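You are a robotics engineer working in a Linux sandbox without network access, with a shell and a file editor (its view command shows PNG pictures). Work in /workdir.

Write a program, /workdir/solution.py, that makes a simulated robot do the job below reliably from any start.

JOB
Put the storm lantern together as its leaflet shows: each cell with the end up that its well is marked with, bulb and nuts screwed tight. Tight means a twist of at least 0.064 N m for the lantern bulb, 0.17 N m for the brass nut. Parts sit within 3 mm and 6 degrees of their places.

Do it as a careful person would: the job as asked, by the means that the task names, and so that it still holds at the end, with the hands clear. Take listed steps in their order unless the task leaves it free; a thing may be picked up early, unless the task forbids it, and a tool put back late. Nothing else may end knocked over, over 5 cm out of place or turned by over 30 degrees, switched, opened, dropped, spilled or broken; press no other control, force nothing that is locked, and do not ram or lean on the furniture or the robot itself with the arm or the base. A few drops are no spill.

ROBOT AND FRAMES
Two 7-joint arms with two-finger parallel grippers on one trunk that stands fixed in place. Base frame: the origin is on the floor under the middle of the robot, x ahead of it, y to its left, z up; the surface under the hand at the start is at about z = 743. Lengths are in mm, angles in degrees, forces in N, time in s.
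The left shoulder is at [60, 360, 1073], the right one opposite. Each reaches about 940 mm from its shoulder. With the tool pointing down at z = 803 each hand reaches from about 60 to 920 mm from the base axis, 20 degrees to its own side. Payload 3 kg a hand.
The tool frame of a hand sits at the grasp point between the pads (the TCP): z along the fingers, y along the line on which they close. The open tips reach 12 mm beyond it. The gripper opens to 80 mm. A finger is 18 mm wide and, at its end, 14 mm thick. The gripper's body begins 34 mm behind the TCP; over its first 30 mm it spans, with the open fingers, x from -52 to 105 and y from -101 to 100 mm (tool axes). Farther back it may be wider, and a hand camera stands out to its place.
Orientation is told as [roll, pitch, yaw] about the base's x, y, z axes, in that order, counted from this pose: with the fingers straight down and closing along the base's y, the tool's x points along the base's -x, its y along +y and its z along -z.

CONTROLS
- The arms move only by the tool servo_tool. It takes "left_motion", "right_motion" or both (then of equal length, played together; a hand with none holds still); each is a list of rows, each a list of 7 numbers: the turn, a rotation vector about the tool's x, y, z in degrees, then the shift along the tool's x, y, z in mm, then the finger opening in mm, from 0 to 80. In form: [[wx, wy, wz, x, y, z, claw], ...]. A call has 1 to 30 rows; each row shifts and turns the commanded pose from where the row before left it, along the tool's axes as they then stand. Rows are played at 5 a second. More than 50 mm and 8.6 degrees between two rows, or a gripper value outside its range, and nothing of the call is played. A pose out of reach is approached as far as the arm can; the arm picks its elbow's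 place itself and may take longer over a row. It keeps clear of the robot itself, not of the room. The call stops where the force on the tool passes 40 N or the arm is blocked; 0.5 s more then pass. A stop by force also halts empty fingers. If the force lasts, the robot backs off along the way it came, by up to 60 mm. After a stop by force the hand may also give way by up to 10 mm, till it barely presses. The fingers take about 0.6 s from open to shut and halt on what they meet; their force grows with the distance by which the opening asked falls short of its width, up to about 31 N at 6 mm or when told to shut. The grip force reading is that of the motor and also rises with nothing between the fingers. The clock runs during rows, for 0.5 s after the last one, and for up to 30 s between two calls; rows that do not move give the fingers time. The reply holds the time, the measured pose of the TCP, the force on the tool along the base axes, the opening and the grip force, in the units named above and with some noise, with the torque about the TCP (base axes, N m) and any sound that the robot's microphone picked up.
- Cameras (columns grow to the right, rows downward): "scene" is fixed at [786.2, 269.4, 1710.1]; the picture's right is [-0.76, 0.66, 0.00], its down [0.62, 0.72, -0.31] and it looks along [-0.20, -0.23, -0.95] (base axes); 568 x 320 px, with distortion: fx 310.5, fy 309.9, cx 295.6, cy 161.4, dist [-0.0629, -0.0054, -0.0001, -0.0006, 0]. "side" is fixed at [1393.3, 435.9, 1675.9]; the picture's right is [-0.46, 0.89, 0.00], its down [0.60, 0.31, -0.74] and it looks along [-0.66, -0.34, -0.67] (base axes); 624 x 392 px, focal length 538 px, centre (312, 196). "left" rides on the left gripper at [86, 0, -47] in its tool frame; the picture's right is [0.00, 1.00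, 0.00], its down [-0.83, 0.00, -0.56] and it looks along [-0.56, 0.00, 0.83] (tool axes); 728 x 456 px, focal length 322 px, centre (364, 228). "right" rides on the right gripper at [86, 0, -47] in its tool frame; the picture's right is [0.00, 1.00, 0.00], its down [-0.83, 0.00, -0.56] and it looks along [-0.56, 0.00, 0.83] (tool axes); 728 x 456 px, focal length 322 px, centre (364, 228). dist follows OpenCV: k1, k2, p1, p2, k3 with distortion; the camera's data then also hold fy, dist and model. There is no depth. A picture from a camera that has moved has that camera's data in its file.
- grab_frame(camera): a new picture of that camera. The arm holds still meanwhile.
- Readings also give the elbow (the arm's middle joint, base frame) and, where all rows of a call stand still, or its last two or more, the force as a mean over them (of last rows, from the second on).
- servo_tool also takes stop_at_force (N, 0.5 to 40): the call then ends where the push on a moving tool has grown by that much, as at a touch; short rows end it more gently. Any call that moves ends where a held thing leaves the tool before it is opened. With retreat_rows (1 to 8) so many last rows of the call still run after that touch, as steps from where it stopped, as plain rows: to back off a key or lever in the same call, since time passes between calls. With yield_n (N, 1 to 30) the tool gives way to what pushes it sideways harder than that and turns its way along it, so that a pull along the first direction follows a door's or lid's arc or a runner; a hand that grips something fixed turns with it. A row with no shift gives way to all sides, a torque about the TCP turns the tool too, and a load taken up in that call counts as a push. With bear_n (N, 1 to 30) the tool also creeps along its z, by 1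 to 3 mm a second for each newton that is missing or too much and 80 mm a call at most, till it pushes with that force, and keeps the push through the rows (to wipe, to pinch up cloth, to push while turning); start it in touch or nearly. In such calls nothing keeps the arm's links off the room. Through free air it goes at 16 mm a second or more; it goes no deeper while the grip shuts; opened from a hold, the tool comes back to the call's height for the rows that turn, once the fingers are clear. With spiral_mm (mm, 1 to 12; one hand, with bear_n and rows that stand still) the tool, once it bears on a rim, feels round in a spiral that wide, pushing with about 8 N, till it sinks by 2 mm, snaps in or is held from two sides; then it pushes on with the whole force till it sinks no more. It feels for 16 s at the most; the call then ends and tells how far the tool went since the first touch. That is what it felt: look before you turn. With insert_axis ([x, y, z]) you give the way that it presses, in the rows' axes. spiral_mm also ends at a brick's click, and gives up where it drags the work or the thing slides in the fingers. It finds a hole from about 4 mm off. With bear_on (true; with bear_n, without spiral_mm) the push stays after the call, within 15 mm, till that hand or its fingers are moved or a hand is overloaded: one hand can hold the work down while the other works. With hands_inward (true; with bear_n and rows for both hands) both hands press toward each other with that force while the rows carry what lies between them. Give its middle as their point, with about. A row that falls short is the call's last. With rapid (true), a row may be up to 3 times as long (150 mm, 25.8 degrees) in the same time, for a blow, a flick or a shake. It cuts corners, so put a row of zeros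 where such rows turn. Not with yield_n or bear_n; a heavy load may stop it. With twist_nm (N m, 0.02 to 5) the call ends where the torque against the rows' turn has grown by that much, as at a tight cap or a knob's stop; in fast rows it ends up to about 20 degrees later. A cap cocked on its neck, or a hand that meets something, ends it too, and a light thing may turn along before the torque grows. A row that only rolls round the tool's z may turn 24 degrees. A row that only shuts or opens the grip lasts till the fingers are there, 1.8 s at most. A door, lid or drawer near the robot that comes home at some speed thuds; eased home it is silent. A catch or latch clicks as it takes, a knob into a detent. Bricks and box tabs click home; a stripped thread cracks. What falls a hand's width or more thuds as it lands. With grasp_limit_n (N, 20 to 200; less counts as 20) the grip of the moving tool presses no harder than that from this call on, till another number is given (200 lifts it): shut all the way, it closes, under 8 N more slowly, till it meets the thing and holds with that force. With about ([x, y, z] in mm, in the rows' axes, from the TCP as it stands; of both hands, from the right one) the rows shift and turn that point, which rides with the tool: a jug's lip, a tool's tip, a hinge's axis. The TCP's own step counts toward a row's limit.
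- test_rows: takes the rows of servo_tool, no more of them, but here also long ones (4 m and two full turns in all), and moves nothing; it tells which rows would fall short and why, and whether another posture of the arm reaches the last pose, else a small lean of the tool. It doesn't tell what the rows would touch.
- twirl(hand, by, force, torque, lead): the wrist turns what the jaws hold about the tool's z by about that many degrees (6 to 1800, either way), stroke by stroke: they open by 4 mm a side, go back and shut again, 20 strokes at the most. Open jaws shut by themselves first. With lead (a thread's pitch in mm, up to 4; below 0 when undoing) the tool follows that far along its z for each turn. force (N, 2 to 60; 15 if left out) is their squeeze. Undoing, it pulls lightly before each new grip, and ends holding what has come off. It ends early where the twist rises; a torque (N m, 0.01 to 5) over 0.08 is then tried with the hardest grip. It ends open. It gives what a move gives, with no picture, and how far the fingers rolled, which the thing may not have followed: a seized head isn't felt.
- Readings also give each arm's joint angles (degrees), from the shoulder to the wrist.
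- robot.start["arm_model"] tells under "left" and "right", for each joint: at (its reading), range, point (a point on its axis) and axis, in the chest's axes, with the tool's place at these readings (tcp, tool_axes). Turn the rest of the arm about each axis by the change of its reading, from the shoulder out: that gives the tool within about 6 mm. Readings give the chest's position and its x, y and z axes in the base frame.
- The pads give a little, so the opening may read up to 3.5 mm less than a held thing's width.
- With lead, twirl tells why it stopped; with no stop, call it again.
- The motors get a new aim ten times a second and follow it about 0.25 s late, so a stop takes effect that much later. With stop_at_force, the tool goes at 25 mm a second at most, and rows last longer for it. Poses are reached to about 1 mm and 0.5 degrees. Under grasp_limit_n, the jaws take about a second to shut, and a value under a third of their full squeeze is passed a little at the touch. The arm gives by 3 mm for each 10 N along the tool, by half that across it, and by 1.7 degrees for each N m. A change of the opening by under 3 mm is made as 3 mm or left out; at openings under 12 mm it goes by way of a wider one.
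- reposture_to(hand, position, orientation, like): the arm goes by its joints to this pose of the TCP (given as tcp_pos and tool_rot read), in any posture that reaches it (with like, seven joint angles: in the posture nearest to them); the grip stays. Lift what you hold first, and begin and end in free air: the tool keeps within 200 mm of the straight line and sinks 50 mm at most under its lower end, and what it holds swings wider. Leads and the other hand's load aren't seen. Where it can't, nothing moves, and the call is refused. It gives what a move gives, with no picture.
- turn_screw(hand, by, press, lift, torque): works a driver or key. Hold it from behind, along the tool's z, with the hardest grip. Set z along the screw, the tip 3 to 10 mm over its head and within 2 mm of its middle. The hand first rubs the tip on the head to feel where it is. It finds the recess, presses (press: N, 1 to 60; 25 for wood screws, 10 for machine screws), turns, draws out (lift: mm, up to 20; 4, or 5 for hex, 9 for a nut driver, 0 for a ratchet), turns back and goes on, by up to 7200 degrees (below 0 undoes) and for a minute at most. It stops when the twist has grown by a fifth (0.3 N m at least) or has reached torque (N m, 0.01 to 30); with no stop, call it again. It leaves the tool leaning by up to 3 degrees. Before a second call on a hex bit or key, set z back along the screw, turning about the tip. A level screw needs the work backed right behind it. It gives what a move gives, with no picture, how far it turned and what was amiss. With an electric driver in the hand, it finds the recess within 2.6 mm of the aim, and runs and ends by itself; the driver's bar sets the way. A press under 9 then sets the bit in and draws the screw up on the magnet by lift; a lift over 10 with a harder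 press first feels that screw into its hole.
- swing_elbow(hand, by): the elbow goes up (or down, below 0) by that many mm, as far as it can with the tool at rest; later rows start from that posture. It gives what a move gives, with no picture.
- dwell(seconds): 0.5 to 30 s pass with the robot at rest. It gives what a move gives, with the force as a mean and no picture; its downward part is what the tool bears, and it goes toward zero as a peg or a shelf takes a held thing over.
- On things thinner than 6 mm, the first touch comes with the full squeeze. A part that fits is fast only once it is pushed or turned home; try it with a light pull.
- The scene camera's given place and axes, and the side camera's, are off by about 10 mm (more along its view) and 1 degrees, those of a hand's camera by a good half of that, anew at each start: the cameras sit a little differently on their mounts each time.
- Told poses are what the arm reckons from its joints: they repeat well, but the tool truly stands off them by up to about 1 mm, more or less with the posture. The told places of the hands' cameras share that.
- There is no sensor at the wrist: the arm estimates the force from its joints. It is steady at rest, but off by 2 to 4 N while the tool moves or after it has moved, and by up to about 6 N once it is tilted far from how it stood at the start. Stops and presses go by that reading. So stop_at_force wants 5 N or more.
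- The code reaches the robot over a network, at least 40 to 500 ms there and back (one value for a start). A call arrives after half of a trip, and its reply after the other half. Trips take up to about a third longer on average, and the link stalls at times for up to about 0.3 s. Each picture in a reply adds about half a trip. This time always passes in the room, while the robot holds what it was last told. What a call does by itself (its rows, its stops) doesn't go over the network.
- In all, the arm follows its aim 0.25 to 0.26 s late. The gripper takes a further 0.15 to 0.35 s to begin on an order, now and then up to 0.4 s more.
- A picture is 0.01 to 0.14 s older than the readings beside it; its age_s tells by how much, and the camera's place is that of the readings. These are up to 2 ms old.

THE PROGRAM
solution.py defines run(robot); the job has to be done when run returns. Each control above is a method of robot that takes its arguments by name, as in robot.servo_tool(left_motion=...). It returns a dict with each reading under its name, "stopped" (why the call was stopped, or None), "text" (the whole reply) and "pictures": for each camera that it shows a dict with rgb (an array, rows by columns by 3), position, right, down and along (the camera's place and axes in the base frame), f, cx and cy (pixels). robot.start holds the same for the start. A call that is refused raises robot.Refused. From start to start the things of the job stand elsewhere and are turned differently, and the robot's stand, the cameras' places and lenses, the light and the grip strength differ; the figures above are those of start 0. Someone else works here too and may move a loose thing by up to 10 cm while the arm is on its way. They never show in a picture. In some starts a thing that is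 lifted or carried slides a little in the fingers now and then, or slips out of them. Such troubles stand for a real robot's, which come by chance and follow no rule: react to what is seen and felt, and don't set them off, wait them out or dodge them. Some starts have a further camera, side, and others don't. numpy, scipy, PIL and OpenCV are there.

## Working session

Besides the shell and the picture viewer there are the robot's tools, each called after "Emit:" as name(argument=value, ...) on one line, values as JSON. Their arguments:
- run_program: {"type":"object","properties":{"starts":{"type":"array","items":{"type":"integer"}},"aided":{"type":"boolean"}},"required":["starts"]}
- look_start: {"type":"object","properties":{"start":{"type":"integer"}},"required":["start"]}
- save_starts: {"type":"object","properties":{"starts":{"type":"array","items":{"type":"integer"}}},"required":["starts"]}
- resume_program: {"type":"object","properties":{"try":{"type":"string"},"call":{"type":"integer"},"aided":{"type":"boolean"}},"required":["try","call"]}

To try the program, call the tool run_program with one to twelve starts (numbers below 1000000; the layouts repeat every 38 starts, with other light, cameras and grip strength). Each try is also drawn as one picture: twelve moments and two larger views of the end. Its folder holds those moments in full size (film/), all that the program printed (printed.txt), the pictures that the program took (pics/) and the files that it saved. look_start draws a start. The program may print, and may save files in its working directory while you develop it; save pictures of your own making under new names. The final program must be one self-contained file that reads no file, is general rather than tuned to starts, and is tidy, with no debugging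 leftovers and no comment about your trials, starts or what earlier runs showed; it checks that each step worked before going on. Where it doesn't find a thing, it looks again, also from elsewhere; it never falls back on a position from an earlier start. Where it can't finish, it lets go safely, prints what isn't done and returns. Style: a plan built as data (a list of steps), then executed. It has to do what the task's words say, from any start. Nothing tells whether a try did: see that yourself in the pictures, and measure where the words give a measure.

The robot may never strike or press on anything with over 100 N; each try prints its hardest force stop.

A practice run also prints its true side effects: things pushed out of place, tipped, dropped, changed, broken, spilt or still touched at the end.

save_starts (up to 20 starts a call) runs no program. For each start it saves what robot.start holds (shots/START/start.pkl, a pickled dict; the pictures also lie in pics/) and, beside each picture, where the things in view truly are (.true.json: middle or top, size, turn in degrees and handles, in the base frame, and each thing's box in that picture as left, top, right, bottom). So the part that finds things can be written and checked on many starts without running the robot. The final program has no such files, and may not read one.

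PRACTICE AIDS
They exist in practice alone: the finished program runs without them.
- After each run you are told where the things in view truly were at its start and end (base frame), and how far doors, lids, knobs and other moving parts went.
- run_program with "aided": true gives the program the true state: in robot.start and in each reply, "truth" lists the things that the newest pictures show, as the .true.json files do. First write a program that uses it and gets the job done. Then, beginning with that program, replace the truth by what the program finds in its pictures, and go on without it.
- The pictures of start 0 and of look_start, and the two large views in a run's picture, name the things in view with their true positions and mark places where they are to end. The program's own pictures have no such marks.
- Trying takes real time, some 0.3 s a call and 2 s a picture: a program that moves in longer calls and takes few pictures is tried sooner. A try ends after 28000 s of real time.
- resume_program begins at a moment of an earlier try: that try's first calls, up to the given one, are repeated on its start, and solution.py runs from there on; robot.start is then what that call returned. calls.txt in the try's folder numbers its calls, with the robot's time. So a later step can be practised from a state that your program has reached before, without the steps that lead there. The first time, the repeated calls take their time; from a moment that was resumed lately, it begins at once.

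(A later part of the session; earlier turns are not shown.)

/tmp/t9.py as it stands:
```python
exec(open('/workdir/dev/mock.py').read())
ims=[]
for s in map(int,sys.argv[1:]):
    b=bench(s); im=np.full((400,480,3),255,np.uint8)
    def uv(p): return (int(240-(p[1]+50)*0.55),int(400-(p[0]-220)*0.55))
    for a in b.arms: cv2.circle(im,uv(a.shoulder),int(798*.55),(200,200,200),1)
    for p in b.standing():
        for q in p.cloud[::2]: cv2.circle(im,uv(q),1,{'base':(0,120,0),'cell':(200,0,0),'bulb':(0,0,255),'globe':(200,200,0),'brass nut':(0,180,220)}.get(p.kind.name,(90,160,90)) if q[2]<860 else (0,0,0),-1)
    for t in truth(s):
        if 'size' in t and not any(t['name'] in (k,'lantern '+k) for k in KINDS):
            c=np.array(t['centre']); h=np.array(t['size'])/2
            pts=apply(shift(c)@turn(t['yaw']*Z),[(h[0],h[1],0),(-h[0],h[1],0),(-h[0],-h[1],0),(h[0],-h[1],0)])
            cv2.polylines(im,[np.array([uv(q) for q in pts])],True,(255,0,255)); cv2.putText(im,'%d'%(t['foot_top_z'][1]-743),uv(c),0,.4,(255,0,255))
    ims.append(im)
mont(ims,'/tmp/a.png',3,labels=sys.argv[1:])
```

```bash
cd /workdir/dev; cat p2_view.py p2_find.py dry.py mock.py t9.py
```

```text
# ---------------------------------------------------------------- pictures

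CAMERA = np.array([85.7, 0.0, -47.0])


def nudge(change):
    """Small change of a pose, given as a turn and a shift."""
    return shift(change[3:]) @ turn(change[:3])


class View:
    """A picture from a hand camera."""

    def __init__(self, arm, picture):
        self.arm, self.tool, self.width = arm, arm.tool, arm.width
        self.told = shift(apply(arm.tool, CAMERA))
        self.told[:3, :3] = Rotation.from_matrix(np.array([picture[k] for k in ('right', 'down', 'along')]).T).as_matrix()
        self.focal, self.centre = picture['f'], np.array([picture['cx'], picture['cy']]) - 0.5
        self.image = cv2.GaussianBlur(np.asarray(picture['rgb'], np.float32), (0, 0), 0.6)
        self.blockers = []
        self.mask_fingers()

    def mask_fingers(self):
        self.free = np.zeros(self.image.shape[:2], np.uint8)
        self.free[4:-4, 4:-4] = 1
        for box in finger_boxes(self.width):
            outline = self.project(apply(self.tool, box_corners(box, 1.0)))
            cv2.fillConvexPoly(self.free, cv2.convexHull(outline.round().astype(np.int32)), 0)

    @property
    def camera(self):
        return self.told @ nudge(self.arm.mount_error)

    def project(self, points, camera=None):
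        local = apply(inverse(self.camera if camera is None else camera), points)
        return self.centre + self.focal * local[..., :2] / np.maximum(local[..., 2:], 1)

    def sample(self, pixels):
        grid = pixels.reshape(len(pixels), -1, 2).astype(np.float32)
        return cv2.remap(self.image, grid, None, cv2.INTER_CUBIC, borderMode=cv2.BORDER_REPLICATE).reshape(*pixels.shape[:-1], 3)

    def shows(self, points, others=()):
        """Which of the points are in the picture, behind neither the fingers nor other things."""
        columns, rows = np.clip(self.project(points).round(), 0, np.array(self.free.shape[::-1]) - 1).astype(int).T
        seen, eye = self.free[rows, columns] > 0, self.camera[:3, 3]
        for shape, pose in [*others, *self.blockers]:
            back = inverse(pose)
            seen[seen] = ~shape.hides(apply(back, points[seen]), apply(back, eye))
        return seen

    def match(self, things, reach, others=()):
        """Seek the lines of (shape, pose) pairs within `reach` pixels of where they should show."""
        points, tangents = [], []
        for k, (shape, pose) in enumerate(things):
            own, ways = shape.edges(apply(inverse(pose), self.camera[:3, 3]))
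            seen = self.shows(apply(pose, own), [*things[:k], *things[k + 1:], *others])
            points.append(apply(pose, own[seen]))
            tangents.append(ways[seen] @ pose[:3, :3].T)
        points, tangents = np.concatenate(points), np.concatenate(tangents)
        if not len(points):
            return Match(self, points, np.zeros((0, 2)), np.zeros((0, 2)), np.zeros(0))
        pixels = self.project(points)
        along = unit(self.project(points + 0.3 * tangents) - pixels)
        normals = along[:, ::-1] * (1, -1)
        offsets = np.arange(-reach - 1, reach + 1.01, 0.5)
        lines = pixels[:, None] + offsets[:, None] * normals[:, None]
        colours = sum(self.sample(lines + k * along[:, None]) for k in (-1.2, 0, 1.2)) / 3
        slope = np.linalg.norm(colours[:, 2:] - colours[:, :-2], axis=2)
        before, middle, after = slope[:, :-2], slope[:, 1:-1], slope[:, 2:]
        offsets = offsets[2:-2]
        worth = np.where((middle >= before) & (middle > after), middle / (middle + 12), 0)
        best = np.argmax(worth * np.exp(-0.5 * (offsets / (0.8 * reach)) ** 2), axis=1)
        a, b, c, strength = (values[np.arange(len(best)), best] for values in (before, middle, after, worth))
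        found = offsets[best] + 0.25 * np.clip((a - c) / np.minimum(a - 2 * b + c, -1e-6), -1, 1)
        return Match(self, points, normals, pixels + found[:, None] * normals, np.clip(strength * 1.6 - 0.2, 0, 1))


@dataclass
class Match:
    """Points in the room, with the lines in a picture that they should lie on."""
    view: View
    points: np.ndarray
    normals: np.ndarray
    pixels: np.ndarray
    strength: np.ndarray

    def misses(self, motion, camera=None):
        return np.einsum('ij,ij->i', self.view.project(apply(motion, self.points), camera) - self.pixels, self.normals)


def solve(misses, strength, start, spread, scale):
    """Robust least squares; each unknown is expected within its `spread` of zero."""
    values, free = np.array(start, float), np.flatnonzero(spread)
    for _ in range(4):
        now = misses(values)
        slopes = np.array([misses(values + 0.01 * np.eye(len(values))[k]) - now for k in free]).T / 0.01
        weighted = slopes.T * (strength / (1 + (now / scale) ** 2) ** 2)
        prior = 1 / np.asarray(spread, float)[free] ** 2
        values[free] -= np.linalg.solve(weighted @ slopes + np.diag(prior), weighted @ now + prior * values[free])
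    return values


def fit(things, views, pivot, spread, others=(), reach=6):
    """The motion that lays the things' lines onto the pictures, and the share of the lines found.

    `spread` tells how far they may turn about, and shift along, the axes of `pivot`.
    """
    def motion(values):
        return pivot @ nudge(values) @ inverse(pivot)

    def misses(values):
        return np.concatenate([match.misses(motion(values) @ inverse(tried)) for match in matches])
    change = np.zeros(6)
    for within in [r for r in (24, 16, 11, 8, 6, 4, 3, 2) if r <= reach]:
        tried = motion(change)
        matches = [view.match([(shape, tried @ pose) for shape, pose in things], within, others) for view in views]
        strength = np.concatenate([match.strength for match in matches])
        if len(strength) < 15:
            return np.eye(4), 0.0
        change = solve(misses, strength, change, spread, within / 2.5)
    return motion(change), float(np.mean(np.minimum(2 * strength, 1) * np.exp(-misses(change) ** 2)))


# ---------------------------------------------------------------- finding things

class Survey:
    """Pictures laid onto level planes over a square of the table."""
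    GRID = 2.0

    def __init__(self, views, middle, half):
        self.views, self.corner = views, np.array(middle[:2], float) - half
        self.size = int(2 * half / self.GRID) + 1
        self.levels = {}

    def lines_at(self, height):
        """How strongly, and at which doubled angle, the pictures show a line at each grid point."""
        if height not in self.levels:
            total, count = np.zeros((2, self.size, self.size), np.float32), 0
            ys, xs = np.mgrid[:self.size, :self.size].astype(np.float32) * self.GRID
            for view in self.views:
                plane = inverse(view.camera) @ shift(self.corner, height)
                local = plane[:3][:, [0, 1, 3]] * (self.GRID, self.GRID, 1)
                lens = np.array([[view.focal, 0, view.centre[0]], [0, view.focal, view.centre[1]], [0, 0, 1]])
                flat, free = (cv2.warpPerspective(image, lens @ local, xs.shape, flags=cv2.INTER_LINEAR | cv2.WARP_INVERSE_MAP)
                              for image in (view.image, view.free))
                eye = (view.camera[:3, 3] - np.r_[self.corner, height]).astype(np.float32)
                steepness = eye[2] ** 2 / ((xs - eye[0]) ** 2 + (ys - eye[1]) ** 2 + eye[2] ** 2)
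                ahead = plane[2, 0] * xs + plane[2, 1] * ys + plane[2, 3] > 0
                weight = cv2.erode(free, np.ones((3, 3))) * ahead * np.clip(steepness * 2 - 0.6, 0, 1).astype(np.float32)
                dx, dy = (cv2.Sobel(flat, -1, *order, scale=1 / 8) for order in ((1, 0), (0, 1)))
                xx, yy, xy = (np.einsum('ijk,ijk->ij', a, b) for a, b in ((dx, dx), (dy, dy), (dx, dy)))
                total += np.array([xx - yy, 2 * xy]) * (weight / (xx + yy + 6))
                count = count + weight
            self.levels[height] = total / (count + 0.25)
        return self.levels[height]

    def candidates(self, shape, rest, yaws, number):
        """The likeliest poses of a shape that lies on the table as `rest` says."""
        points, tangents = shape.edges(apply(inverse(rest), (3, 2, 3000)))
        points, tangents = apply(rest, points), tangents @ rest[:3, :3].T
        low = (np.abs(tangents[:, 2]) < 0.5) & (points[:, 2] < points[:, 2].min() + 110)
        points, tangents = points[low], tangents[low]
        heights = (points[:, 2] / 4).round() * 4
        half = int(np.hypot(points[:, 0], points[:, 1]).max() / self.GRID) + 2
        scores = []
        for yaw in yaws:
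            columns, rows = (apply(turn(yaw * Z), points)[:, :2] / self.GRID + half).round().astype(int).T
            angles = 2 * (np.arctan2(tangents[:, 1], tangents[:, 0]) + np.radians(yaw + 90))
            score = 0
            for height in np.unique(heights):
                here = heights == height
                for lines, part in zip(self.lines_at(TABLE + height), (np.cos(angles), np.sin(angles))):
                    kernel = np.zeros((2 * half + 1,) * 2, np.float32)
                    np.add.at(kernel, (rows[here], columns[here]), part[here] / len(points))
                    score = score + cv2.filter2D(lines, -1, kernel, borderType=cv2.BORDER_CONSTANT)
            scores.append(score)
        scores = np.array(scores)
        best = scores.max(axis=0)
        rows, columns = np.nonzero((best == cv2.dilate(best, np.ones((9, 9)))) & (best > 0.08))
        order = np.argsort(-best[rows, columns])[:number]
        return [shift(self.corner + self.GRID * np.array([columns[k], rows[k]]), TABLE)
                @ turn(yaws[scores[:, rows[k], columns[k]].argmax()] * Z) @ rest for k in order]

    def find(self, kind, tilts, number, known):
        """Parts of a kind that rest at one of the tilts and are none of the known ones, the surest first."""
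        found = []
        for tilt in tilts:
            yaws = np.arange(0, 180, 6) if not kind.round else np.arange(0, 360, 12) if tilt % 180 else [0]
            for pose in self.candidates(kind.shape, kind.resting(tilt), yaws, number + 4 + len(known)):
                part = Part(kind, pose)
                if not any(part.overlaps(other) for other in known) and rate(part, self.views, known) > kind.least_score:
                    belief = (1 if part.sights > 1 else 0.75) * (1 if tilt == kind.tilts[0] else 0.9)
                    found.append((belief * part.score, part))
        parts = []
        for _, part in sorted(found, key=lambda pair: -pair[0]):
            if not any(part.overlaps(other) for other in [*known, *parts]):
                parts.append(part)
        return parts[:number]


def best_views(views, part, others):
    """The nearest pictures of the part, all from the same camera."""
    probes = part.cloud[::max(1, len(part.cloud) // 40)]

    def worth(view):
        ray = view.camera[:3, 3] - part.middle
        return view.shows(probes, others).mean() ** 2 * ray[2] / (ray @ ray)
    ranked = sorted(((worth(view), view) for view in views), key=lambda pair: -pair[0])
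    top, first = ranked[0]
    return [view for value, view in ranked if view.arm is first.arm and value >= top / 2][:3]


def rate(part, views, known):
    """Fit a part that rests on the table to the pictures; returns how sure it is that it is there."""
    others = [other.thing for other in known if np.linalg.norm(other.middle - part.middle) < 250]
    views = best_views(views, part, others)
    tilt = 6 if part.kind.tippy else 0.2
    motion, score = fit([part.thing], views, shift(part.middle), (tilt, tilt, 6, 4, 4, 1), others)
    part.pose = spun_like(motion @ part.pose, part.pose) if part.kind.round else motion @ part.pose
    part.score = score * min(1.0, 0.3 + 1.4 * colour_share(part, views, others))
    part.sights = len(views)
    return part.score


def colour_share(part, views, others):
    """Share of the part's telltale spots that show in the colour they should have."""
    hits = []
    for view in views:
        round_it = np.array([np.r_[part.middle[:2], TABLE] + 50 * heading(a) for a in range(0, 360, 20)])
        ground = np.median(view.sample(view.project(round_it))[:, 1]) + 3
        for test, spots in part.kind.colours:
            spots = apply(part.pose, spots)
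            spots = spots[view.shows(spots, [part.thing, *others])]
            if len(spots):
                red, green, blue = np.log(np.maximum(view.sample(view.project(spots)), 0) + 3).T
                hits += list(test(red - green, blue - green, green - np.log(ground)))
    return float(np.mean(hits)) if hits else 1.0


def sight_base(view, middle, half, yaws):
    """The base as one picture shows it, allowing for a camera that sits askew; None if it is not there."""
    survey, best, least = Survey([view], middle, half), None, 0.6
    for lift in (0, 12, -12, 24, -24):
        for guess in survey.candidates(BASE, shift(0, 0, lift), yaws, 2):
            for pose in (guess, guess @ turn(90 * Z)):
                motion, score = fit([(BASE, pose)], [view], view.camera, (0.7, 0.7, 2, 6, 6, 10), reach=8)
                if score > least and colour_share(Part(KINDS['base'], motion @ pose), [view], ()) > 0.3:
                    best, least = motion @ pose, score
        if least > 0.7:
            break
    return best


def calibrate(arm, base, views):
    """Work out from pictures of the base how the camera truly sits on its mount.

    Returns the base's pose as this arm reckons it, and the share of the base's lines that agree.
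    """
    def misses(values):
        pose, error = base @ nudge(values[:6]), nudge(values[6:])
        return np.concatenate([match.misses(pose @ inverse(seen), match.view.told @ error) for seen, match in sights])
    sights = []
    for view in views:
        seen = sight_base(view, base[:3, 3], 100, bearing(base[:3, 0]) + np.array([-3, 0, 3]))
        if seen is not None:
            seen = seen if seen[:3, 0] @ base[:3, 0] > 0 else seen @ turn(180 * Z)
            if angle_between(seen[:3, 0], base[:3, 0]) < 10:
                sights.append((seen, view.match([(BASE, seen)], 2)))
    if len(sights) < 4:
        return base, 0.0
    strength = np.concatenate([match.strength for _, match in sights])
    values = np.zeros(12)
    for scale in (100, 10, 3, 1, 0.8):
        values = solve(misses, strength, values, (0.05, 0.05, 10, 20, 20, 2, 1, 1, 1, 6, 6, 10), scale)
    arm.mount_error = values[6:]
    for view in views:
        view.mask_fingers()
    return base @ nudge(values[:6]), float(np.mean(np.abs(misses(values))[strength > 0.3] < 1))
# dry run of the whole program on true layouts: perfect robot, perfect vision, collision bookkeeping
import sys; sys.path.insert(0,'/workdir'); sys.path.insert(0,'/workdir/dev')
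exec(open('/workdir/dev/mock.py').read())
for _f in ('p6_hands','p7_job','p8_run'): exec(compile(open(f'/workdir/dev/{_f}.py').read(),_f,'exec'),globals())
import traceback
VERB=[0]
def DEBUG(*a):
    if VERB[0] or a[0] in('TROUBLE','short','refused'): print('  ',*[np.round(x,2) if isinstance(x,(float,np.ndarray,np.floating)) else x for x in a])
    if a[0]=='meeting': LOG.append(a[1].split('|')[0][1:].replace('.0','')+' '+a[1].split('|')[1].split()[0]+a[2].split('|')[1].split()[0])
    if a[0]=='route' and a[-1]: LOG.append('lay '+a[1])
def MARK(p): return ''
def TRUE(*a): return ''
def TRACE(): return ' < '.join('%s:%d'%(f.name,f.lineno) for f in traceback.extract_tb(sys.exc_info()[2])[::-1])
class Robot:
    class Refused(Exception): pass
    def __init__(s,start): s.start=start; s.t=0; s.n=0; s.worst=(99,''); s.hop=0
    def bind(s,b):
        s.b=b; s.pose={a.side:a.tool.copy() for a in b.arms}; s.q={a.side:a.joints.copy() for a in b.arms}; s.w={a.side:80. for a in b.arms}
    def reply(s,stopped=None):
        r={'t':s.t,'stopped':stopped,'text':'chest axes'}; s.n+=1; s.t+=0.8
        for k in s.pose:
            r.update({k+'_tcp_pos':s.pose[k][:3,3].copy(),k+'_tool_rot':told_angles(s.pose[k]),k+'_joint angles':s.q[k],k+'_grip_width':s.w[k],k+'_contact_force':[0,0,0],k+'_wrist_torque':[0,0,0],k+'_finger_force':0})
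        return r
    def dwell(s,seconds): return s.reply()
    def reposture_to(s,hand,position,orientation,like):
        a=[a for a in s.b.arms if a.side==hand][0]; q0=s.q[hand]; tr=[a.forward(q)[0] for q in np.linspace(q0,like,15)]
        off=max(segment_gap(tr[0][:3,3],tr[-1][:3,3]+1e-3,t[None,:3,3]) for t in tr)
        if np.abs(like-q0).max()>178 or off>190 or sag(tr)>47: raise s.Refused('off %.0f sag %.0f'%(off,sag(tr)))
        s.t+=max(np.abs(np.array(like)-q0).max()/42,distance(tr[0],tr[-1])/260)
        p=shift(position); p[:3,:3]=Rotation.from_euler('xyz',orientation,degrees=True).as_matrix()@FLIP; s.pose[hand]=p; s.q[hand]=np.array(like)
        return s.reply()
    def servo_tool(s,**k):
        side='left' if 'left_motion' in k else 'right'; a=[a for a in s.b.arms if a.side==side][0]; p=s.pose[side]; stopped=None; rows=k[side+'_motion']
        fr=sys._getframe(); names={}
        while fr: names[fr.f_code.co_name]=fr.f_locals; fr=fr.f_back
        for i,r in enumerate(rows):
            pure=not any(r[:2]) and not any(r[3:6])
            assert np.linalg.norm(r[3:6])<=50 and np.linalg.norm(r[:3])<=(24 if pure else 8.6),r
            n=p@shift(r[3:6])@turn(r[:3]); s.t+=max(.2,np.linalg.norm(r[3:6])/25 if 'stop_at_force' in k else 0)
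            if 'press_home' in names and 'stop_at_force' in k and 'top' in names['press_home'] and n[2,3]<names['press_home']['top']: stopped='force'; break
            if 'twist_nm' in k:
                pl=names['stroke']['place']
                if pl.turns+i*r[2]/360>pl.thread.turns-.2: stopped='torque grew'; break
            p=n
            if r[6]>0: s.w[side]=r[6]
            elif 'shut_on' in names: s.w[side]=names['shut_on']['width']
        if 'bear_n' in k: pl=names['start_thread']['place']; p=moved(p,(pl.thread.length-(p@a.hold)[2,3]+names['start_thread']['seat'][2,3])*Z)
        q=a.posture(p)
        if q is None: LOG.append('UNREACH '+' '.join(n for n in names if n in('approach','pick','stroke','pass_on','put_down','withdraw','rise','press_home','start_thread','enter')))
        else: s.q[side]=q
        s.pose[side]=p
        return s.reply(stopped)
class NV:
    def __init__(s,a): s.arm=a; s.tool=a.tool
Arm.look=lambda s:NV(s)
Bench.sight_lantern=lambda s,v,l=None:None
Bench.confirm=lambda s,p,v:True
Hands.regard=lambda s,a,v:None
Job.rise_in_picture=lambda s,v,p:0.0
def fit(*a,**k): return np.eye(4),1.0
def calibrate(arm,base,views): LOG.append('cal%d'%(len(views)-5)); return base,1.0
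def sight_base(*a): return TB[0].pose
_B0=Bench; TB=[None]
def dry(s,edit=None):
    global Bench,LOG
    LOG=[]; Bench=_B0; b=bench(s); r=Robot(b.robot.start); b.robot=r
    if edit: edit(b)
    for a in b.arms: a.robot=r
    r.bind(b); TB[0]=b.base; parts,border=b.parts,b.border
    def survey():
        b.base=None; b.parts=[]; b.border=_B0(r).border; w=b.sweep()
        for a in b.arms[::-1]: b.set_up_camera(a,w[a])
        b.parts=parts; b.border=border; b.marks=[1,-1,1,-1] if s%2 else [-1,1,-1,1]
    b.survey=survey; Bench=lambda r:b
    t=time.time(); print('start',s,end=' '); run(r); print('    t %.0f calls %d cpu %.0f'%(r.t,r.n,time.time()-t),LOG); Bench=_B0
    return b
if __name__=='__main__':
    for s in sys.argv[1:]:
        if s=='v': VERB[0]=1
        else: dry(int(s))
exec(open('/workdir/dev/L.py').read())
def DEBUG(*a): pass
for _f in ('p4_bench','p5_plan'): exec(compile(open(f'/workdir/dev/{_f}.py').read(),_f,'exec'),globals())
class Rob: pass
def bench(s):
    r=Rob(); r.start=pickle.load(open(f'/workdir/shots/{s}/start.pkl','rb')); b=Bench(r)
    for t in truth(s):
        n=[k for k in KINDS if t['name'] in (k,'lantern '+k)]
        if not n: continue
        k=KINDS[n[0]]
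        if n[0]=='base': b.base=Part(k,tpose(t),True)
        elif n[0]=='bulb': b.parts.append(Part(k,shift(t['centre'][:2],743)@turn(t['yaw']*Z)@k.resting(90)))
        else: b.parts.append(Part(k,shift(t['centre'][:2],743)@turn(t['yaw']*Z)))
    b.border=ConvexHull(b.obstacles()[:-1,:2]).equations
    return b
def yaws(a):
    a.look(); return [int(t['yaw']) for t in _VIEWS[-1]['truth'] if t['name'] in('brass nut','lantern base')]
def exp(job,place):
    arm=job.reach(place); thread, seat = place.thread, job.seat(place)
    across = seat @ downward(180 if seat[:3, 0] @ arm.tool[:3, 0] > 0 else 0)
    def go(h,by,tw,sw):
        start = moved(across @ turn(-by / 2 * Z), (.5+h) * Z)
        arm.grip(32); arm.move(arm.aim @ turn(turn_between(arm.aim, start)[2] * Z), start); arm.grip(0); a=arm.torque@arm.tool[:3,2]; w=arm.width
        st=arm.follow([start@turn(by*Z)],swing=sw,twist_nm=tw)
        return '%.0f%s(%.2f>%.2f w%.1f)%s'%(turn_between(start,arm.tool)[2],'*' if st else '',a,arm.torque@arm.tool[:3,2],w,yaws(arm)[:2])
    print(21,[go(21,110,.9,2) for _ in range(3)])
    print(18,[go(18,64,.9,2) for _ in range(3)])
    print(15,[go(15,44,.9,2) for _ in range(3)])
    print('15 fast',[go(15,44,.9,8) for _ in range(2)])
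    print('15 slow',[go(15,44,.9,.7) for _ in range(2)])
    print('15 thr',[go(15,44,t,2) for t in (.3,.4,.5,.6)])
    arm.grip(32); arm.move(moved(across,22*Z)); arm.grip(0); z=arm.tool[2,3]; print(arm.force)
    for k in range(5):
        arm.play([[0.]*6+[0.]]*3,bear_n=30); print(round(arm.tool[2,3]-z,1),arm.force,arm.reply['stopped'])
        if arm.tool[2,3]-z<-6: break
    arm.grip(32)
    raise SystemExit
Job.tighten=exp
RESUME('034_start1',18)
```

```bash
cd /workdir; grep -l twirl -r dev/*.py dev/old1 runs/*/calls.txt 2>/dev/null | head; ls runs | tr '\n' ' '; cat runs/037*/printed.txt | cut -c1-900
```

```text
dev/e4.py
dev/old1/p3_arm.py
dev/old1/p7_job.py
runs/006_start0/calls.txt
runs/011_start0/calls.txt
runs/014_start0/calls.txt
runs/015_start0/calls.txt
runs/016_start0/calls.txt
runs/017_start0/calls.txt
runs/018_start0/calls.txt
003_start0 004_start0 005_start0 006_start0 007_start0 007_start34 008_start1 008_start12 008_start16 008_start2 008_start23 008_start25 008_start27 008_start31 008_start4 008_start5 008_start7 008_start9 009_start0 009_start34 010_start0 011_start0 012_start0 013_start0 014_start0 015_start0 016_start0 017_start0 018_start0 019_start0 020_start0 021_start0 022_start0 022_start1 022_start10 022_start11 022_start12 022_start2 022_start3 022_start4 022_start5 022_start6 022_start7 022_start8 023_start7 024_start0 024_start1 024_start10 024_start11 024_start12 024_start13 024_start2 024_start3 024_start4 024_start6 024_start7 024_start8 025_start3 026_start3 027_start3 028_start3 029_start0 030_start3 031_start10 031_start13 031_start2 031_start6 032_start13 033_start10 033_start11 033_start13 033_start18 033_start2 033_start24 033_start29 033_start4 033_start5 033_start6 033_start7 033_start8 034_start1 034_start12 034_start14 034_start15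 034_start16 034_start17 034_start19 034_start20 034_start21 034_start22 034_start25 034_start3 035_start1 036_start1 037_start1 21 ['110(-0.04>-0.21 w23.6)[92, -174]', '110(-0.05>-0.23 w23.9)[92, 176]', '110(-0.10>-0.12 w23.9)[92, 174]']
18 ['64(-0.05>-0.06 w23.9)[92, 173]', '64(-0.01>-0.05 w23.6)[92, 172]', '64(0.04>-0.24 w23.6)[92, 171]']
15 ['44(-0.11>0.03 w24.3)[92, 171]', '44(0.01>0.15 w24.3)[92, 170]', '44(0.07>-0.10 w23.9)[92, 170]']
15 fast ['44(-0.07>0.17 w24.3)[92, 170]', '44(-0.04>0.30 w23.9)[92, 167]']
15 slow ['44(-0.08>-0.01 w23.9)[92, 166]', '44(-0.09>-0.09 w23.9)[92, 165]']
15 thr ['0*(0.05>-0.05 w23.9)[93, 165]', '43(-0.06>0.19 w23.9)[92, 164]', '27*(0.11>0.01 w23.9)[92, 164]', '43(-0.14>-0.07 w23.9)[92, 164]']
[-3.  -0.2  1.5]
-0.6 [-10.1  -4.6  27.6] None
-0.6 [-9.9 -5.1 29. ] None
-0.7 [-9.8 -4.5 29.2] None
-0.7 [-10.5  -5.1  30.8] None
-0.7 [-10.3  -4.8  29.1] None
real 369 cpu 2
```

```bash
cd /workdir; grep -n -i -A8 twirl dev/old1/p3_arm.py dev/old1/p7_job.py | cut -c1-200 | head -80; for r in 014 015 016 017 018; do echo == $r; grep -i twirl runs/${r}_start0/calls.txt | cut -c1-260 | head -8; done; cut -c1-500 runs/018_start0/printed.txt | head -30
```

```text
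dev/old1/p3_arm.py:234:    def twirl(self, **options):
dev/old1/p3_arm.py-235-        """Turn what is between the fingers; returns how far they rolled, and whether the twist rose."""
dev/old1/p3_arm.py-236-        self.held = None
dev/old1/p3_arm.py:237:        self.take(self.robot.twirl(hand=self.side, **options))
dev/old1/p3_arm.py-238-        self.aim, self.opening = self.tool, self.width
dev/old1/p3_arm.py-239-        stopped = self.reply['stopped'] or ''
dev/old1/p3_arm.py-240-        if stopped and 'twist' not in stopped:
dev/old1/p3_arm.py-241-            raise Trouble(f'turning ended early: {stopped}')
dev/old1/p3_arm.py-242-        return self.reply['fingers rolled'], bool(stopped)
--
dev/old1/p7_job.py:158:        rolled, tight = arm.twirl(by=float(by), lead=thread.pitch, torque=thread.torque)
dev/old1/p7_job.py-159-        place.turns += rolled / 360
dev/old1/p7_job.py:160:        DEBUG('twirl', by, rolled, tight, place.turns, (inverse(seat) @ arm.tool)[:3, 3], arm.force, arm.joints[6], TRUE(arm, place))
dev/old1/p7_job.py-161-        return rolled, tight
dev/old1/p7_job.py-162-
dev/old1/p7_job.py-163-    def run_down(self, place):
dev/old1/p7_job.py-164-        """Screw a nut down till it all but touches: tightened alone, it would tip the hood."""
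dev/old1/p7_job.py-165-        arm, goal = self.reach(place), place.thread.turns - 0.8
dev/old1/p7_job.py-166-        while place.turns < goal - 0.03:
dev/old1/p7_job.py-167-            if self.stroke(arm, place, 360 * (goal - place.turns))[1]:
dev/old1/p7_job.py-168-                raise Trouble(f'the {place.kind.name} jams after {place.turns:.1f} turns')
== 014
298 500.4 s twirl
301 512.5 s twirl
304 524.6 s twirl
307 536.7 s twirl
310 548.8 s twirl
313 560.9 s twirl
316 572.8 s twirl
320 585.7 s twirl
== 015
298 500.4 s twirl
301 512.5 s twirl
304 524.6 s twirl
307 536.7 s twirl
310 548.8 s twirl
313 560.9 s twirl
316 572.8 s twirl
320 585.7 s twirl
== 016
298 500.4 s twirl
301 512.5 s twirl
304 524.6 s twirl
307 536.7 s twirl
310 548.8 s twirl
313 560.9 s twirl
316 572.8 s twirl
320 585.7 s twirl
== 017
304 517.8 s twirl
== 018
292 488.9 s twirl
294 499.1 s twirl
296 510.7 s twirl
298 522.3 s twirl
300 534.0 s twirl
303 546.3 s twirl
305 558.1 s twirl
309 571.8 s twirl
421 #0 route bulb left [415.5 62.4 758.1|t90.2 y-125.5] 25.23 30.2 True False
430 #1 pick look bulb [415.2 62.5 758.3|t90.1 y-118.7] 0.85
432 #2 pick look bulb [415.2 62.4 758.8|t90.6 y-154.9] 0.81
436 #2 closed bulb 28.9 31.0 [0.4 1.4 2.5]
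438 #3 regard bulb [ 0.87  0.33 -0.37] [ 0.02 -0.5   0.95] 0.57
446 #4 regard bulb [-0.03  0.02 -0.08] [ 0.   -0.44  0.35] 0.58
453 #5 pass [-0.  0.  1.] [ 0.45 -1.95  0.27] 0.85
455 #6 pass [-0. -0.  1.] [-0.4  -0.33 -0.21] 0.83
459 #6 closed bulb 28.9 31.3 [-1.4  0.3  2.7]
463 #7 regard bulb [-0.56 -0.17  0.84] [0.38 0.76 0.  ] 0.85
478 #8 regard bulb [-0.19  0.19 -0.12] [-0.1   0.57 -0.03] 0.87
478 #8 lantern [-0.41 -0.15  0.25] [-0.27 -0.12 -0.17] 0.62
479 #9 regard bulb [-0.22  0.06  0.23] [ 0.07  0.34 -0.02] 0.89
479 #9 lantern [ 0.22 -0.25 -0.03] [-0.17 -0.02 -0.05] 0.6
483 #9 down 5.3 True 9.01 [-0.9 -0.3  1.5]
489 #9 twirl 40.0 40.0 False [-0.63 -1.33 57.21] [-0.4  1.3  1.2] -124.8
499 #9 twirl 103.66 104.0 False [ 0.13 -0.19 55.92] [-0.3  0.8  1.3] -52.5
511 #9 twirl 103.72 104.0 False [ 0.81  0.34 54.82] [0.4 0.7 0.8] -37.1
522 #9 twirl 103.82 104.0 False [-0.2   0.12 54.72] [-0.6  0.6 -0.5] -28.0
534 #9 twirl 103.89 104.0 False [-0.28 -0.17 54.22] [-1.1  1.1  1.3] -23.0
546 #9 twirl 103.76 104.0 False [-0.    0.06 53.92] [-1.2  0.4  0.4] -18.9
558 #9 twirl 103.75 104.0 False [ 0.24 -0.53 53.42] [-1.2  0.1  0.5] -17.5
572 #9 twirl 103.56 104.0 False [-4.400e-01 -1.000e-02  5.252e+01] [-0.7  1.  -0.4] -16.7
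583 #9 twirl 103.68 104.0 False [ 4.000e-02 -1.500e-01  5.152e+01] [-1.   0.7  1.4] -16.3
595 #9 twirl 103.88 104.0 False [-0.69 -0.14 51.32] [ 0.2 -0.3  0.4] -16.7
614 #9 twirl 103.85 64.0 True [-0.67  0.27 50.92] [-0.2  0.5  1.3] -15.0
630 #9 twirl 103.92 2.0 True [-2.000e-02 -3.400e-01  5.172e+01] [0.2 1.  1.4] -104.9
632 #10 lantern [ 0.32  0.02 -0.23] [ 0.   -0.11  0.31] 0.6
632 #10 inspect bulb 0.93 2.12
633 #10 STATE s7
```

```bash
cd /workdir; cut -c1-1200 runs/035_start1/printed.txt; echo; cut -c1-1200 runs/036_start1/printed.txt; grep -h "stroke" runs/034_start1/log.txt | tail -32 | cut -c1-330
```

```text
open [0.04, 0.04, 0.04, 0.04, 0.04, 0.04, 0.04, 0.04, 0.04, 0.04]
['right_contact_force: [-0.2, -0.3, -1.9]', 'right_mean force: [-0.19, -0.35, -1.75]', 'right_wrist_torque: [-0.18, 0.07, -0.04]', 'right_finger_force: 0.1'] ['right_tcp_pos', 'right_tool_rot', 'right_contact_force', 'right_mean force', 'right_wrist_torque', 'right_grip_width', 'right_finger_force', 'right_joint angles', 'right_elbow']
long [np.float64(0.04), np.float64(0.04), np.float64(0.05), np.float64(0.04)]
free [-0.04, -0.05, -0.04, -0.04]
free [-0.0, -0.0, -0.0, -0.0]
free [-0.11, -0.11, -0.12, -0.11]
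open [0.03, 0.03, 0.04, 0.04]
shut [-0.01, 0.0, 0.0, 0.03] [ 0.4  0.  -0.8] 23.9 [92, -82, -151]
8 -0.00 [0.05, 0.08, 0.12] [-0.7 -1.2 -1.3] 23.9 [92, -89, -151]
16 0.00 [0.05, 0.04, 0.09] [ 0.2 -0.2 -0.8] 23.9 [92, -95, -151]
24 -0.07 [-0.04, -0.05, -0.05] [ 2.3 -1.7 -0.9] 23.6 [92, -95, -151]
32 0.11 [0.16, 0.16, 0.16] [-0.2  0.3 -1. ] 23.2 [92, -101, -151]
40 -0.10 [-0.06, -0.05, -0.05] [-0.4 -0.9 -1.2] 23.2 [92, -109, -151]
48 0.01 [0.06, 0.08, 0.09] [-0.3 -0.3 -1.4] 23.2 [92, -116, -151]
56 -0.10 [-0.05, -0.07, 0.02] [-0.2 -0.5 -1.1] 23.2 [92, -124, -151]
64 -0.16 [-0.09, -0.14, -0.09] [-0.7  0.1 -0.1] 23.2 [92, -131, -151]
72 -0.08 [-0.06, 0.01, -0.04] [-0.3  0.4 -0.7] 23.2 [92, -139, -151]
80 0.01 [0.14, 0.19, 0.14] [-0.8 -0.3 -1.4] 23.6 [92, -147, -151]
88 -0.12 [0.01, -0.06, -0.02] [-1.1  0.8 -1.5] 23.6 [92, -154, -151]
96 -0.07 [-0.01, 0.04, 0.03] [0.1 0.2 0.6] 23.6 [92, -162, -151]
104 -0.25 [-0.17, -0.18, -0.18] [-0.6  0.   0.2] 23.6 [92, -169, -151]
open [-0.07, -0.06, -0.06, -0.07] [92, -169, -151]
open [0.11, 0.11, 0.11, 0.11]
shut [0.05, 0.11, 0.09, 0.12] [-1.  -0.5 -0.2] 23.9 [92, -169, -151]
8 -0.01 [-0.01, -0.07, 0.05] [-2.3 -1.7  0.3] 23.6 [92, -169, -151]
16 -0.16 [-0.02, 0.05, 0.02] [ 0.8  3.2 -0.9] 23.6 [92, -171, -151]
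24 -0.11 [-0.03, -0.02, -0.01] [ 1.8  1.2 -1.1] 23.6 [92, -177, -151]
32 -0.10 [-0.05, 0.01, -0.04] [ 2.1 -1.9 -0.9] 23.9 [92, -177, -151]
40 -0.07 [-0.03, -0.04, -0.0] [ 3.2  1.2 -0.9] 23.6 [92, -177, -151]
48 -0.11 [-0.08, -0.06, -0.04] [ 2.9  1.9 -0.8] 23.2 [92, -177, -151]
56 0.01 [0.05, 0.04, 0.07] [-2.3  1.4 -0.5] 23.6 [92, -178, -151]
64 -0.02 [-0.07, 0.01, 0.08] [-0.4 -1.7 -1. ] 23.9 [92, -179, -151]
72 -0.03 [-0.02, 0.02, 0.09] [-0.5  0.5  0.3] 23.6 [92, -179, -151]
80 0.21 [0.21, 0.26, 0.31] [ 0.3 -0.4 -0.7] 23.2 [92, -179, -151]
88 -0.11 [0.04, 0.11, 0.11] [-0.6  0.  -0.7] 23.6 [92, -180, -151]
96 -0.07 [0.15, -0.05, 0.02] [-0.4 -0.5 -0.8] 23.9 [92, 180, -151]
104 -0.03 [0.05, 0.16, 0.11] [-3.5  0.6 -1.8] 23.6 [92, 180, -151]
open [0.05, 0.05, 0.05, 0.05] [92, 180, -151]
Traceback (most recent call last):
  File "solution.py", line 2041, in run
    try: _run(_Counted(robot))
         ~~~~^^^^^^^^^^^^^^^^^
  File "solution.py", line 1976, in run
    step.done = attempt(robot, step.title, partial(step.action, job, step.place), partial(job.recover, step.place))
                ~~~~~~~^^^^^^^^^^^^^^^^^^^^^^^^^^^^^^^^^^^^^^^^^^^^^^^^^^^^^^^^^^^^^^^^^^^^^^^^^^^^^^^^^^^^^^^^^^^^
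  File "solution.py", line 1961, in attempt
    action()
    ~~~~~~^^
  File "solution.py", line 2077, in exp
    raise SystemError
SystemError

real 572 cpu 4

free ['0.03:3*(0.15>-0.13)', '0.03:40*(-0.03>0.06)', '0.06:5*(0.08>0.11)', '0.06:7*(0.04>0.12)', '0.09:7*(0.17>0.20)', '0.09:60(-0.07>0.14)', '0.12:6*(0.19>0.00)', '0.12:3*(0.16>0.06)', '0.15:29*(0.08>0.05)', '0.15:14*(0.10>-0.07)', '0.18:60(-0.07>0.03)', '0.18:60(0.02>0.09)']
free fast ['0.06:12*(0.09>-0.02)', '0.06:100*(-0.06>-0.14)', '0.12:100(-0.03>0.05)', '0.12:9*(0.23>-0.08)', '0.18:62*(0.13>0.02)', '0.18:100(-0.17>0.17)', '0.24:100(0.09>0.06)']
run [('0.70:110(-0.07>-0.03)', [92, -174, -151]), ('0.70:110(0.03>-0.10)', [92, 180, -151])]
slip ['0.20:1*(0.09>0.09)', '0.20:0*(0.05>0.05)', '0.25:2*(0.09>0.15)', '0.25:59(0.01>-0.00)', '0.30:2*(0.12>0.18)', '0.30:26*(0.09>0.09)', '0.35:59(0.02>-0.13)', '0.35:31*(0.05>0.17)', '0.40:60(0.01>-0.15)', '0.40:4*(0.15>0.04)', '0.50:60(0.14>-0.12)', '0.50:60(0.05>-0.04)'] [92, 172, -151]
slip fast ['0.30:5*(0.21>0.09)', '0.30:5*(0.13>-0.03)', '0.40:10*(0.18>0.26)', '0.40:19*(0.23>0.20)', '0.50:100(0.15>0.11)', '0.50:100(0.17>-0.12)', '0.60:100(0.16>-0.12)', '0.60:100(0.33>-0.11)'] [92, 168, -152]
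[ 1.7  4.3 -0.4] 30.3
8 True 0.1 [ 1.1  2.9 -0.8]
12 True 0.1 [ 0.1  0.  -0.8]
16 True -0.4 [-0.2  2.6 -1. ]
20 True -3.1 [-0.8 -1.  -0.2]
24 False -2.9 [-3.9 -1.4 17.9]
28 False -3.0 [-3.3 -1.8 16.9]
32 False -2.5 [-2.7 -1.8 16.9]
real 624 cpu 2
1049 #126 stroke 128 84.91 0.38 stopped in row 6 (left hand): the torque grew by the amount  0.59 [ 0.14  0.41 27.05] [-0.1  0.   1.6] 23.6 
1056 #126 stroke 128 128.31 0.38 None 0.95 [ 0.24  0.4  26.85] [-3.   2.3  1.5] 23.6 
1064 #126 stroke 128 128.31 0.38 None 1.31 [ 0.62  0.18 26.25] [-3.7  3.7  1.5] 23.2 
1071 #126 stroke 128 127.91 0.38 None 1.66 [ 5.100e-01 -1.000e-02  2.575e+01] [-0.8  0.9  0. ] 23.6 
1079 #126 stroke 128 127.91 0.38 None 2.02 [ 0.43  0.3  25.55] [0.2 2.4 1. ] 23.9 
1087 #126 stroke 128 128.31 0.38 None 2.37 [ 0.24  0.61 25.15] [-4.   3.7  1.2] 23.6 
1094 #126 stroke 128 128.31 0.38 None 2.73 [ 0.23  0.41 24.85] [-3.2  3.1  1. ] 23.6 
1102 #126 stroke 128 128.21 0.38 None 3.09 [ 0.43  0.4  24.65] [-1.4  1.1  0.5] 23.9 
1110 #126 stroke 128 128.31 0.38 None 3.44 [ 0.22  0.21 24.45] [-0.1  1.   0.7] 23.9 
1117 #126 stroke 128 128.01 0.38 None 3.8 [ 0.22  0.21 24.35] [ 0.6  1.  -0.2] 23.2 
1124 #126 stroke 128 128.21 0.38 None 4.15 [ 0.31  0.2  23.95] [0.8 1.  0. ] 23.6 
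1132 #126 stroke 128 128.11 0.38 None 4.51 [ 0.11  0.22 21.75] [-1.4  0.9  0.1] 23.9 
1141 #126 stroke 128 127.71 0.38 None 4.86 [2.000e-02 3.200e-01 2.315e+01] [-0.8  0.6  0.2] 23.6 
1148 #126 stroke 128 128.41 0.38 None 5.22 [-0.26  0.84 22.15] [-5.1  1.8  1.3] 23.2 
1158 #126 stroke 128 128.31 0.38 None 5.58 [-0.16  0.83 22.15] [-2.8 -1.7  0.3] 23.6 
1170 #127 stroke 110 110.11 0.3 None 5.88 [-0.08  0.43 21.85] [-1.2 -2.   0.2] 23.9 [('base', 93.0, 829.0, 0), ('bulb', 137.0, 850.0, 0), (' nut', -83.0, 906.0, 0), (' nut', -44.0, 906.0, 0)]
1184 #128 stroke 110 100.91 0.3 stopped in row 28 (left hand): the torque grew by the amount 6.16 [ 0.48 -0.1  20.85] [-1.5  1.2  1.1] 23.6 [('base', 93.0, 829.0, 0), ('bulb', 137.0, 850.0, 0), (' nut', -83.0, 906.0, 0), (' nut', -136.0, 906.0, 0)]
1190 #129 stroke 110 6.81 0.3 stopped in row 3 (left hand): the torque grew by the amount  6.18 [-0.12 -0.17 21.55] [-0.1  1.3  0.5] 23.2 [('base', 93.0, 829.0, 0), ('bulb', 137.0, 850.0, 0), (' nut', -83.0, 906.0, 0), (' nut', -135.0, 906.0, 0)]
1196 #130 stroke 110 16.41 0.3 stopped in row 5 (left hand): the torque grew by the amount  6.23 [-1.000e-02 -7.000e-02  2.145e+01] [-1.1 -0.2 -0.4] 23.6 [('base', 93.0, 829.0, 0), ('bulb', 137.0, 850.0, 0), (' nut', -82.0, 906.0, 0), (' nut', -138.0, 906.0, 0)]
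1200 #131 stroke 110 7.71 0.3 stopped in row 3 (left hand): the torque grew by the amount  6.25 [ 0.2   0.22 21.55] [0.4 1.2 0.5] 23.6 [('base', 93.0, 829.0, 0), ('bulb', 137.0, 850.0, 0), (' nut', -82.0, 906.0, 0), (' nut', -137.0, 906.0, 0)]
1212 #132 stroke 110 109.11 0.3 None 6.55 [-0.1   0.13 21.65] [-2.2  1.   2.9] 23.6 [('base', 93.0, 829.0, 0), ('bulb', 137.0, 850.0, 0), (' nut', -82.0, 906.0, 0), (' nut', -143.0, 906.0, 0)]
1220 #133 stroke 110 16.11 0.3 stopped in row 6 (left hand): the torque grew by the amount  6.6 [-0.63 -0.34 21.65] [-0.4  1.   0. ] 23.2 [('base', 93.0, 829.0, 0), ('bulb', 137.0, 850.0, 0), (' nut', -82.0, 906.0, 0), (' nut', -143.0, 906.0, 0)]
1234 #134 stroke 110 109.41 0.3 None 6.9 [ 0.08 -0.18 21.45] [-0.2  1.   0.1] 23.2 [('base', 92.0, 829.0, 0), ('bulb', 137.0, 850.0, 0), (' nut', -82.0, 906.0, 0), (' nut', -147.0, 906.0, 0)]
1240 #135 stroke 110 2.71 0.22 stopped in row 3 (left hand): the torque grew by the amount  6.91 [-0.42 -0.15 21.55] [-0.3  0.4  0.1] 23.9 [('base', 92.0, 829.0, 0), ('bulb', 137.0, 850.0, 0), (' nut', -82.0, 906.0, 0), (' nut', -147.0, 906.0, 0)]
1252 #136 stroke 110 109.81 0.22 None 7.21 [ 0.2   0.12 20.95] [ 0.   1.5 -0.2] 23.6 [('base', 92.0, 829.0, 0), ('bulb', 137.0, 850.0, 0), (' nut', -82.0, 906.0, 0), (' nut', -150.0, 906.0, 0)]
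1260 #137 stroke 110 30.31 0.22 stopped in row 9 (left hand): the torque grew by the amount  7.3 [1.000e-02 4.300e-01 2.135e+01] [-0.1 -0.6  2.3] 23.6 [('base', 92.0, 829.0, 0), ('bulb', 137.0, 850.0, 0), (' nut', -82.0, 906.0, 0), (' nut', -151.0, 906.0, 0)]
1264 #138 stroke 110 1.41 0.22 stopped in row 2 (left hand): the torque grew by the amount  7.3 [-0.2   0.24 21.55] [-1.4 -1.   0.2] 23.6 [('base', 92.0, 829.0, 0), ('bulb', 137.0, 850.0, 0), (' nut', -82.0, 906.0, 0), (' nut', -151.0, 906.0, 0)]
1269 #139 stroke 110 1.61 0.22 stopped in row 2 (left hand): the torque grew by the amount  7.31 [-0.42 -0.05 20.45] [-0.7  0.5  1.3] 23.9 [('base', 92.0, 829.0, 0), ('bulb', 137.0, 850.0, 0), (' nut', -82.0, 906.0, 0), (' nut', -151.0, 906.0, 0)]
1295 #144 stroke 110 4.18 0.3 stopped in row 3 (right hand): the torque grew by the amount 5.61 [ 0.94  0.33 21.92] [-0.4  0.8 -0.4] 23.9 [('base', 92.0, 829.0, 0), ('bulb', 137.0, 850.0, 0), (' nut', -86.0, 906.0, 0), (' nut', -151.0, 906.0, 0)]
1300 #145 stroke 110 5.28 0.3 stopped in row 3 (right hand): the torque grew by the amount 5.63 [ 0.42 -0.05 22.12] [ 0.3 -1.4 -0.9] 23.9 [('base', 92.0, 829.0, 0), ('bulb', 137.0, 850.0, 0), (' nut', -92.0, 906.0, 0), (' nut', -151.0, 906.0, 0)]
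1323 #150 stroke 110 2.01 0.22 stopped in row 2 (right hand): the torque grew by the amount 7.31 [ 0.15 -0.48 21.57] [0.9 0.2 0.1] 23.6 [('base', 92.0, 829.0, 0), ('bulb', 137.0, 850.0, 0), (' nut', -92.0, 906.0, 0), (' nut', -151.0, 906.0, 0)]
1328 #151 stroke 110 0.41 0.22 stopped in row 2 (right hand): the torque grew by the amount 7.31 [ 0.36 -0.08 20.67] [-0.2 -0.8 -0.7] 23.9 [('base', 92.0, 829.0, 0), ('bulb', 137.0, 850.0, 0), (' nut', -92.0, 906.0, 0), (' nut', -152.0, 906.0, 0)]
```

```bash
cd /workdir; for r in runs/034_*; do echo $r $(grep -h -E "run on|STEP set the|down 10.5|down 5.3" $r/log.txt | sed -E 's/.*STEP set the (\w+).*/| \1/; s/.*run on ([-0-9.]+).*/\1/; s/.*down [0-9.]+ .* ([-0-9.]+) \[.*/(\1)/'); done; grep -h TROUBLE runs/034_*/log.txt runs/033_*/log.txt | sed -E 's/^[0-9]+ #[0-9]+ //' | cut -c1-170 | sort | uniq -c | sort -rn | head -50
```

```text
runs/034_start1 | bulb (8.23) 8.03 | first (11.34) 5.84 | second (10.93) 6.63
runs/034_start12 | bulb (8.89) 8.49 | first (10.33) 5.73 | second (15.38) 5.79
runs/034_start14 | bulb (8.61) 8.31 | first (9.84) 5.44 | second (14.97) 5.77
runs/034_start15 | bulb (8.79) 8.49 | first (11.41) 5.31 | second (10.51) 5.91
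runs/034_start16 | bulb (8.57) 8.18 | first (10.62) 5.12 | second (10.25) 5.37
runs/034_start17 | bulb (8.6) 8.2 | first (10.57) 4.97 | second (10.65) 5.85
runs/034_start19 | bulb (8.69) 8.39 | first (15.29) 9.49 5.69 | second (10.17) 5.37
runs/034_start20 | bulb (7.97) 7.77 | first (14.86) 6.37 | second (10.18) 5.68
runs/034_start21 | bulb (8.0) 7.7 | first (14.82) 8.42 5.43 | second (10.5) 5.6
runs/034_start22 | bulb (8.04) 7.74 | first (15.96) 16.07 15.97 14.66 (15.27) 12.27 5.07 | second (15.56) 8.76 5.86
runs/034_start25 | bulb (8.09) 7.79 | first (15.63) 14.33 10.52 4.62 | second (11.16) 5.66
runs/034_start3 | bulb (8.36) 8.06 | first (14.63) 5.53 | second (11.25) 5.74
     14 TROUBLE the right arm stopped in row 3 (right hand): the torque grew by the amount asked; the commanded pose is now the measured one @ stroke:1851 < screw:1861 < tighten:
     14 TROUBLE the left arm stopped in row 3 (left hand): the torque grew by the amount asked; the commanded pose is now the measured one @ stroke:1851 < screw:1861 < tighten:18
      9 TROUBLE the right arm stopped in row 2 (right hand): the torque grew by the amount asked; the commanded pose is now the measured one @ stroke:1851 < screw:1861 < tighten:
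      7 TROUBLE the right arm stopped in row 4 (right hand): the held thing left the tool; the commanded pose is now the measured one @ move:838 < pick:1518 < fetch:1594 < enter:
      4 TROUBLE the right arm stopped in row 6 (right hand): the torque grew by the amount asked; the commanded pose is now the measured one @ stroke:1851 < screw:1861 < tighten:
      4 TROUBLE the left arm stopped in row 2 (left hand): the torque grew by the amount asked; the commanded pose is now the measured one @ stroke:1851 < screw:1861 < tighten:18
      3 TROUBLE the right arm stopped in row 4 (right hand): the torque grew by the amount asked; the commanded pose is now the measured one @ stroke:1851 < screw:1861 < tighten:
      3 TROUBLE the bulb cannot be passed on as it is held @ pass_on:1541 < fetch:1597 < enter:1696 < start_thread:1823 < attempt:1961
      2 TROUBLE the right arm stopped in row 7 (right hand): the torque grew by the amount asked; the commanded pose is now the measured one @ stroke:1851 < screw:1861 < tighten:
      2 TROUBLE the left arm stopped in row 8 (left hand): the torque grew by the amount asked; the commanded pose is now the measured one @ stroke:1851 < screw:1861 < tighten:18
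      2 TROUBLE the left arm stopped in row 4 (left hand): the torque grew by the amount asked; the commanded pose is now the measured one @ stroke:1851 < screw:1861 < tighten:18
      2 TROUBLE the left arm stopped in row 4 (left hand): the held thing left the tool; the commanded pose is now the measured one @ move:838 < pick:1518 < fetch:1594 < enter:16
      2 TROUBLE the brass nut does not come tight @ tighten:1874 < attempt:1961
      1 TROUBLE the right hand does not see the bulb in the other hand @ pass_on:1556 < fetch:1597 < enter:1696 < start_thread:1823 < attempt:1961
      1 TROUBLE the right arm stopped in row 8 (right hand): the torque grew by the amount asked; the commanded pose is now the measured one @ stroke:1851 < screw:1861 < tighten:
      1 TROUBLE the right arm stopped in row 6 (right hand): the held thing left the tool; the commanded pose is now the measured one @ rise:960 < travel:985 < go:1004 < go_over:
      1 TROUBLE the right arm stopped in row 5 (right hand): the torque grew by the amount asked; the commanded pose is now the measured one @ stroke:1851 < screw:1861 < tighten:
      1 TROUBLE the right arm stopped in row 4 (right hand): the held thing left the tool; the commanded pose is now the measured one @ rise:960 < travel:985 < go:1004 < go_over:
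      1 TROUBLE the right arm stopped in row 21 (right hand): the torque grew by the amount asked; the commanded pose is now the measured one @ stroke:1851 < screw:1861 < tighten
      1 TROUBLE the right arm stopped in row 14 (right hand): the torque grew by the amount asked; the commanded pose is now the measured one @ stroke:1851 < screw:1861 < tighten
      1 TROUBLE the right arm stopped (right hand): the held thing left the tool; the commanded pose is now the measured one @ hop:864 < swing:876 < travel:986 < go:1004 < go_ove
      1 TROUBLE the left arm stopped in row 7 (left hand): the torque grew by the amount asked; the commanded pose is now the measured one @ stroke:1851 < screw:1861 < tighten:18
      1 TROUBLE the left arm stopped in row 6 (left hand): the torque grew by the amount asked; the commanded pose is now the measured one @ stroke:1851 < screw:1861 < tighten:18
      1 TROUBLE the left arm stopped in row 4 (left hand): the held thing left the tool; the commanded pose is now the measured one @ rise:960 < travel:985 < go:1004 < put_down:1
      1 TROUBLE the left arm stopped (left hand): the held thing left the tool; the commanded pose is now the measured one @ hop:864 < swing:876 < travel:986 < go:1004 < go_over:
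      1 TROUBLE the lantern does not show where it stood @ sight_lantern:1119 < rise_seen:1744 < look_in:1763 < recover:1771 < attempt:1960
      1 TROUBLE the fingers shut to 0 mm where the brass nut should be @ shut_on:1475 < stroke:1843 < screw:1861 < tighten:1872 < attempt:1961
      1 TROUBLE the cell has left the fingers @ height:1645 < down_to:1691 < enter:1706 < put_in:1794 < attempt:1961
      1 TROUBLE the brass nut does not get down to its thread @ start_thread:1832 < attempt:1961
```

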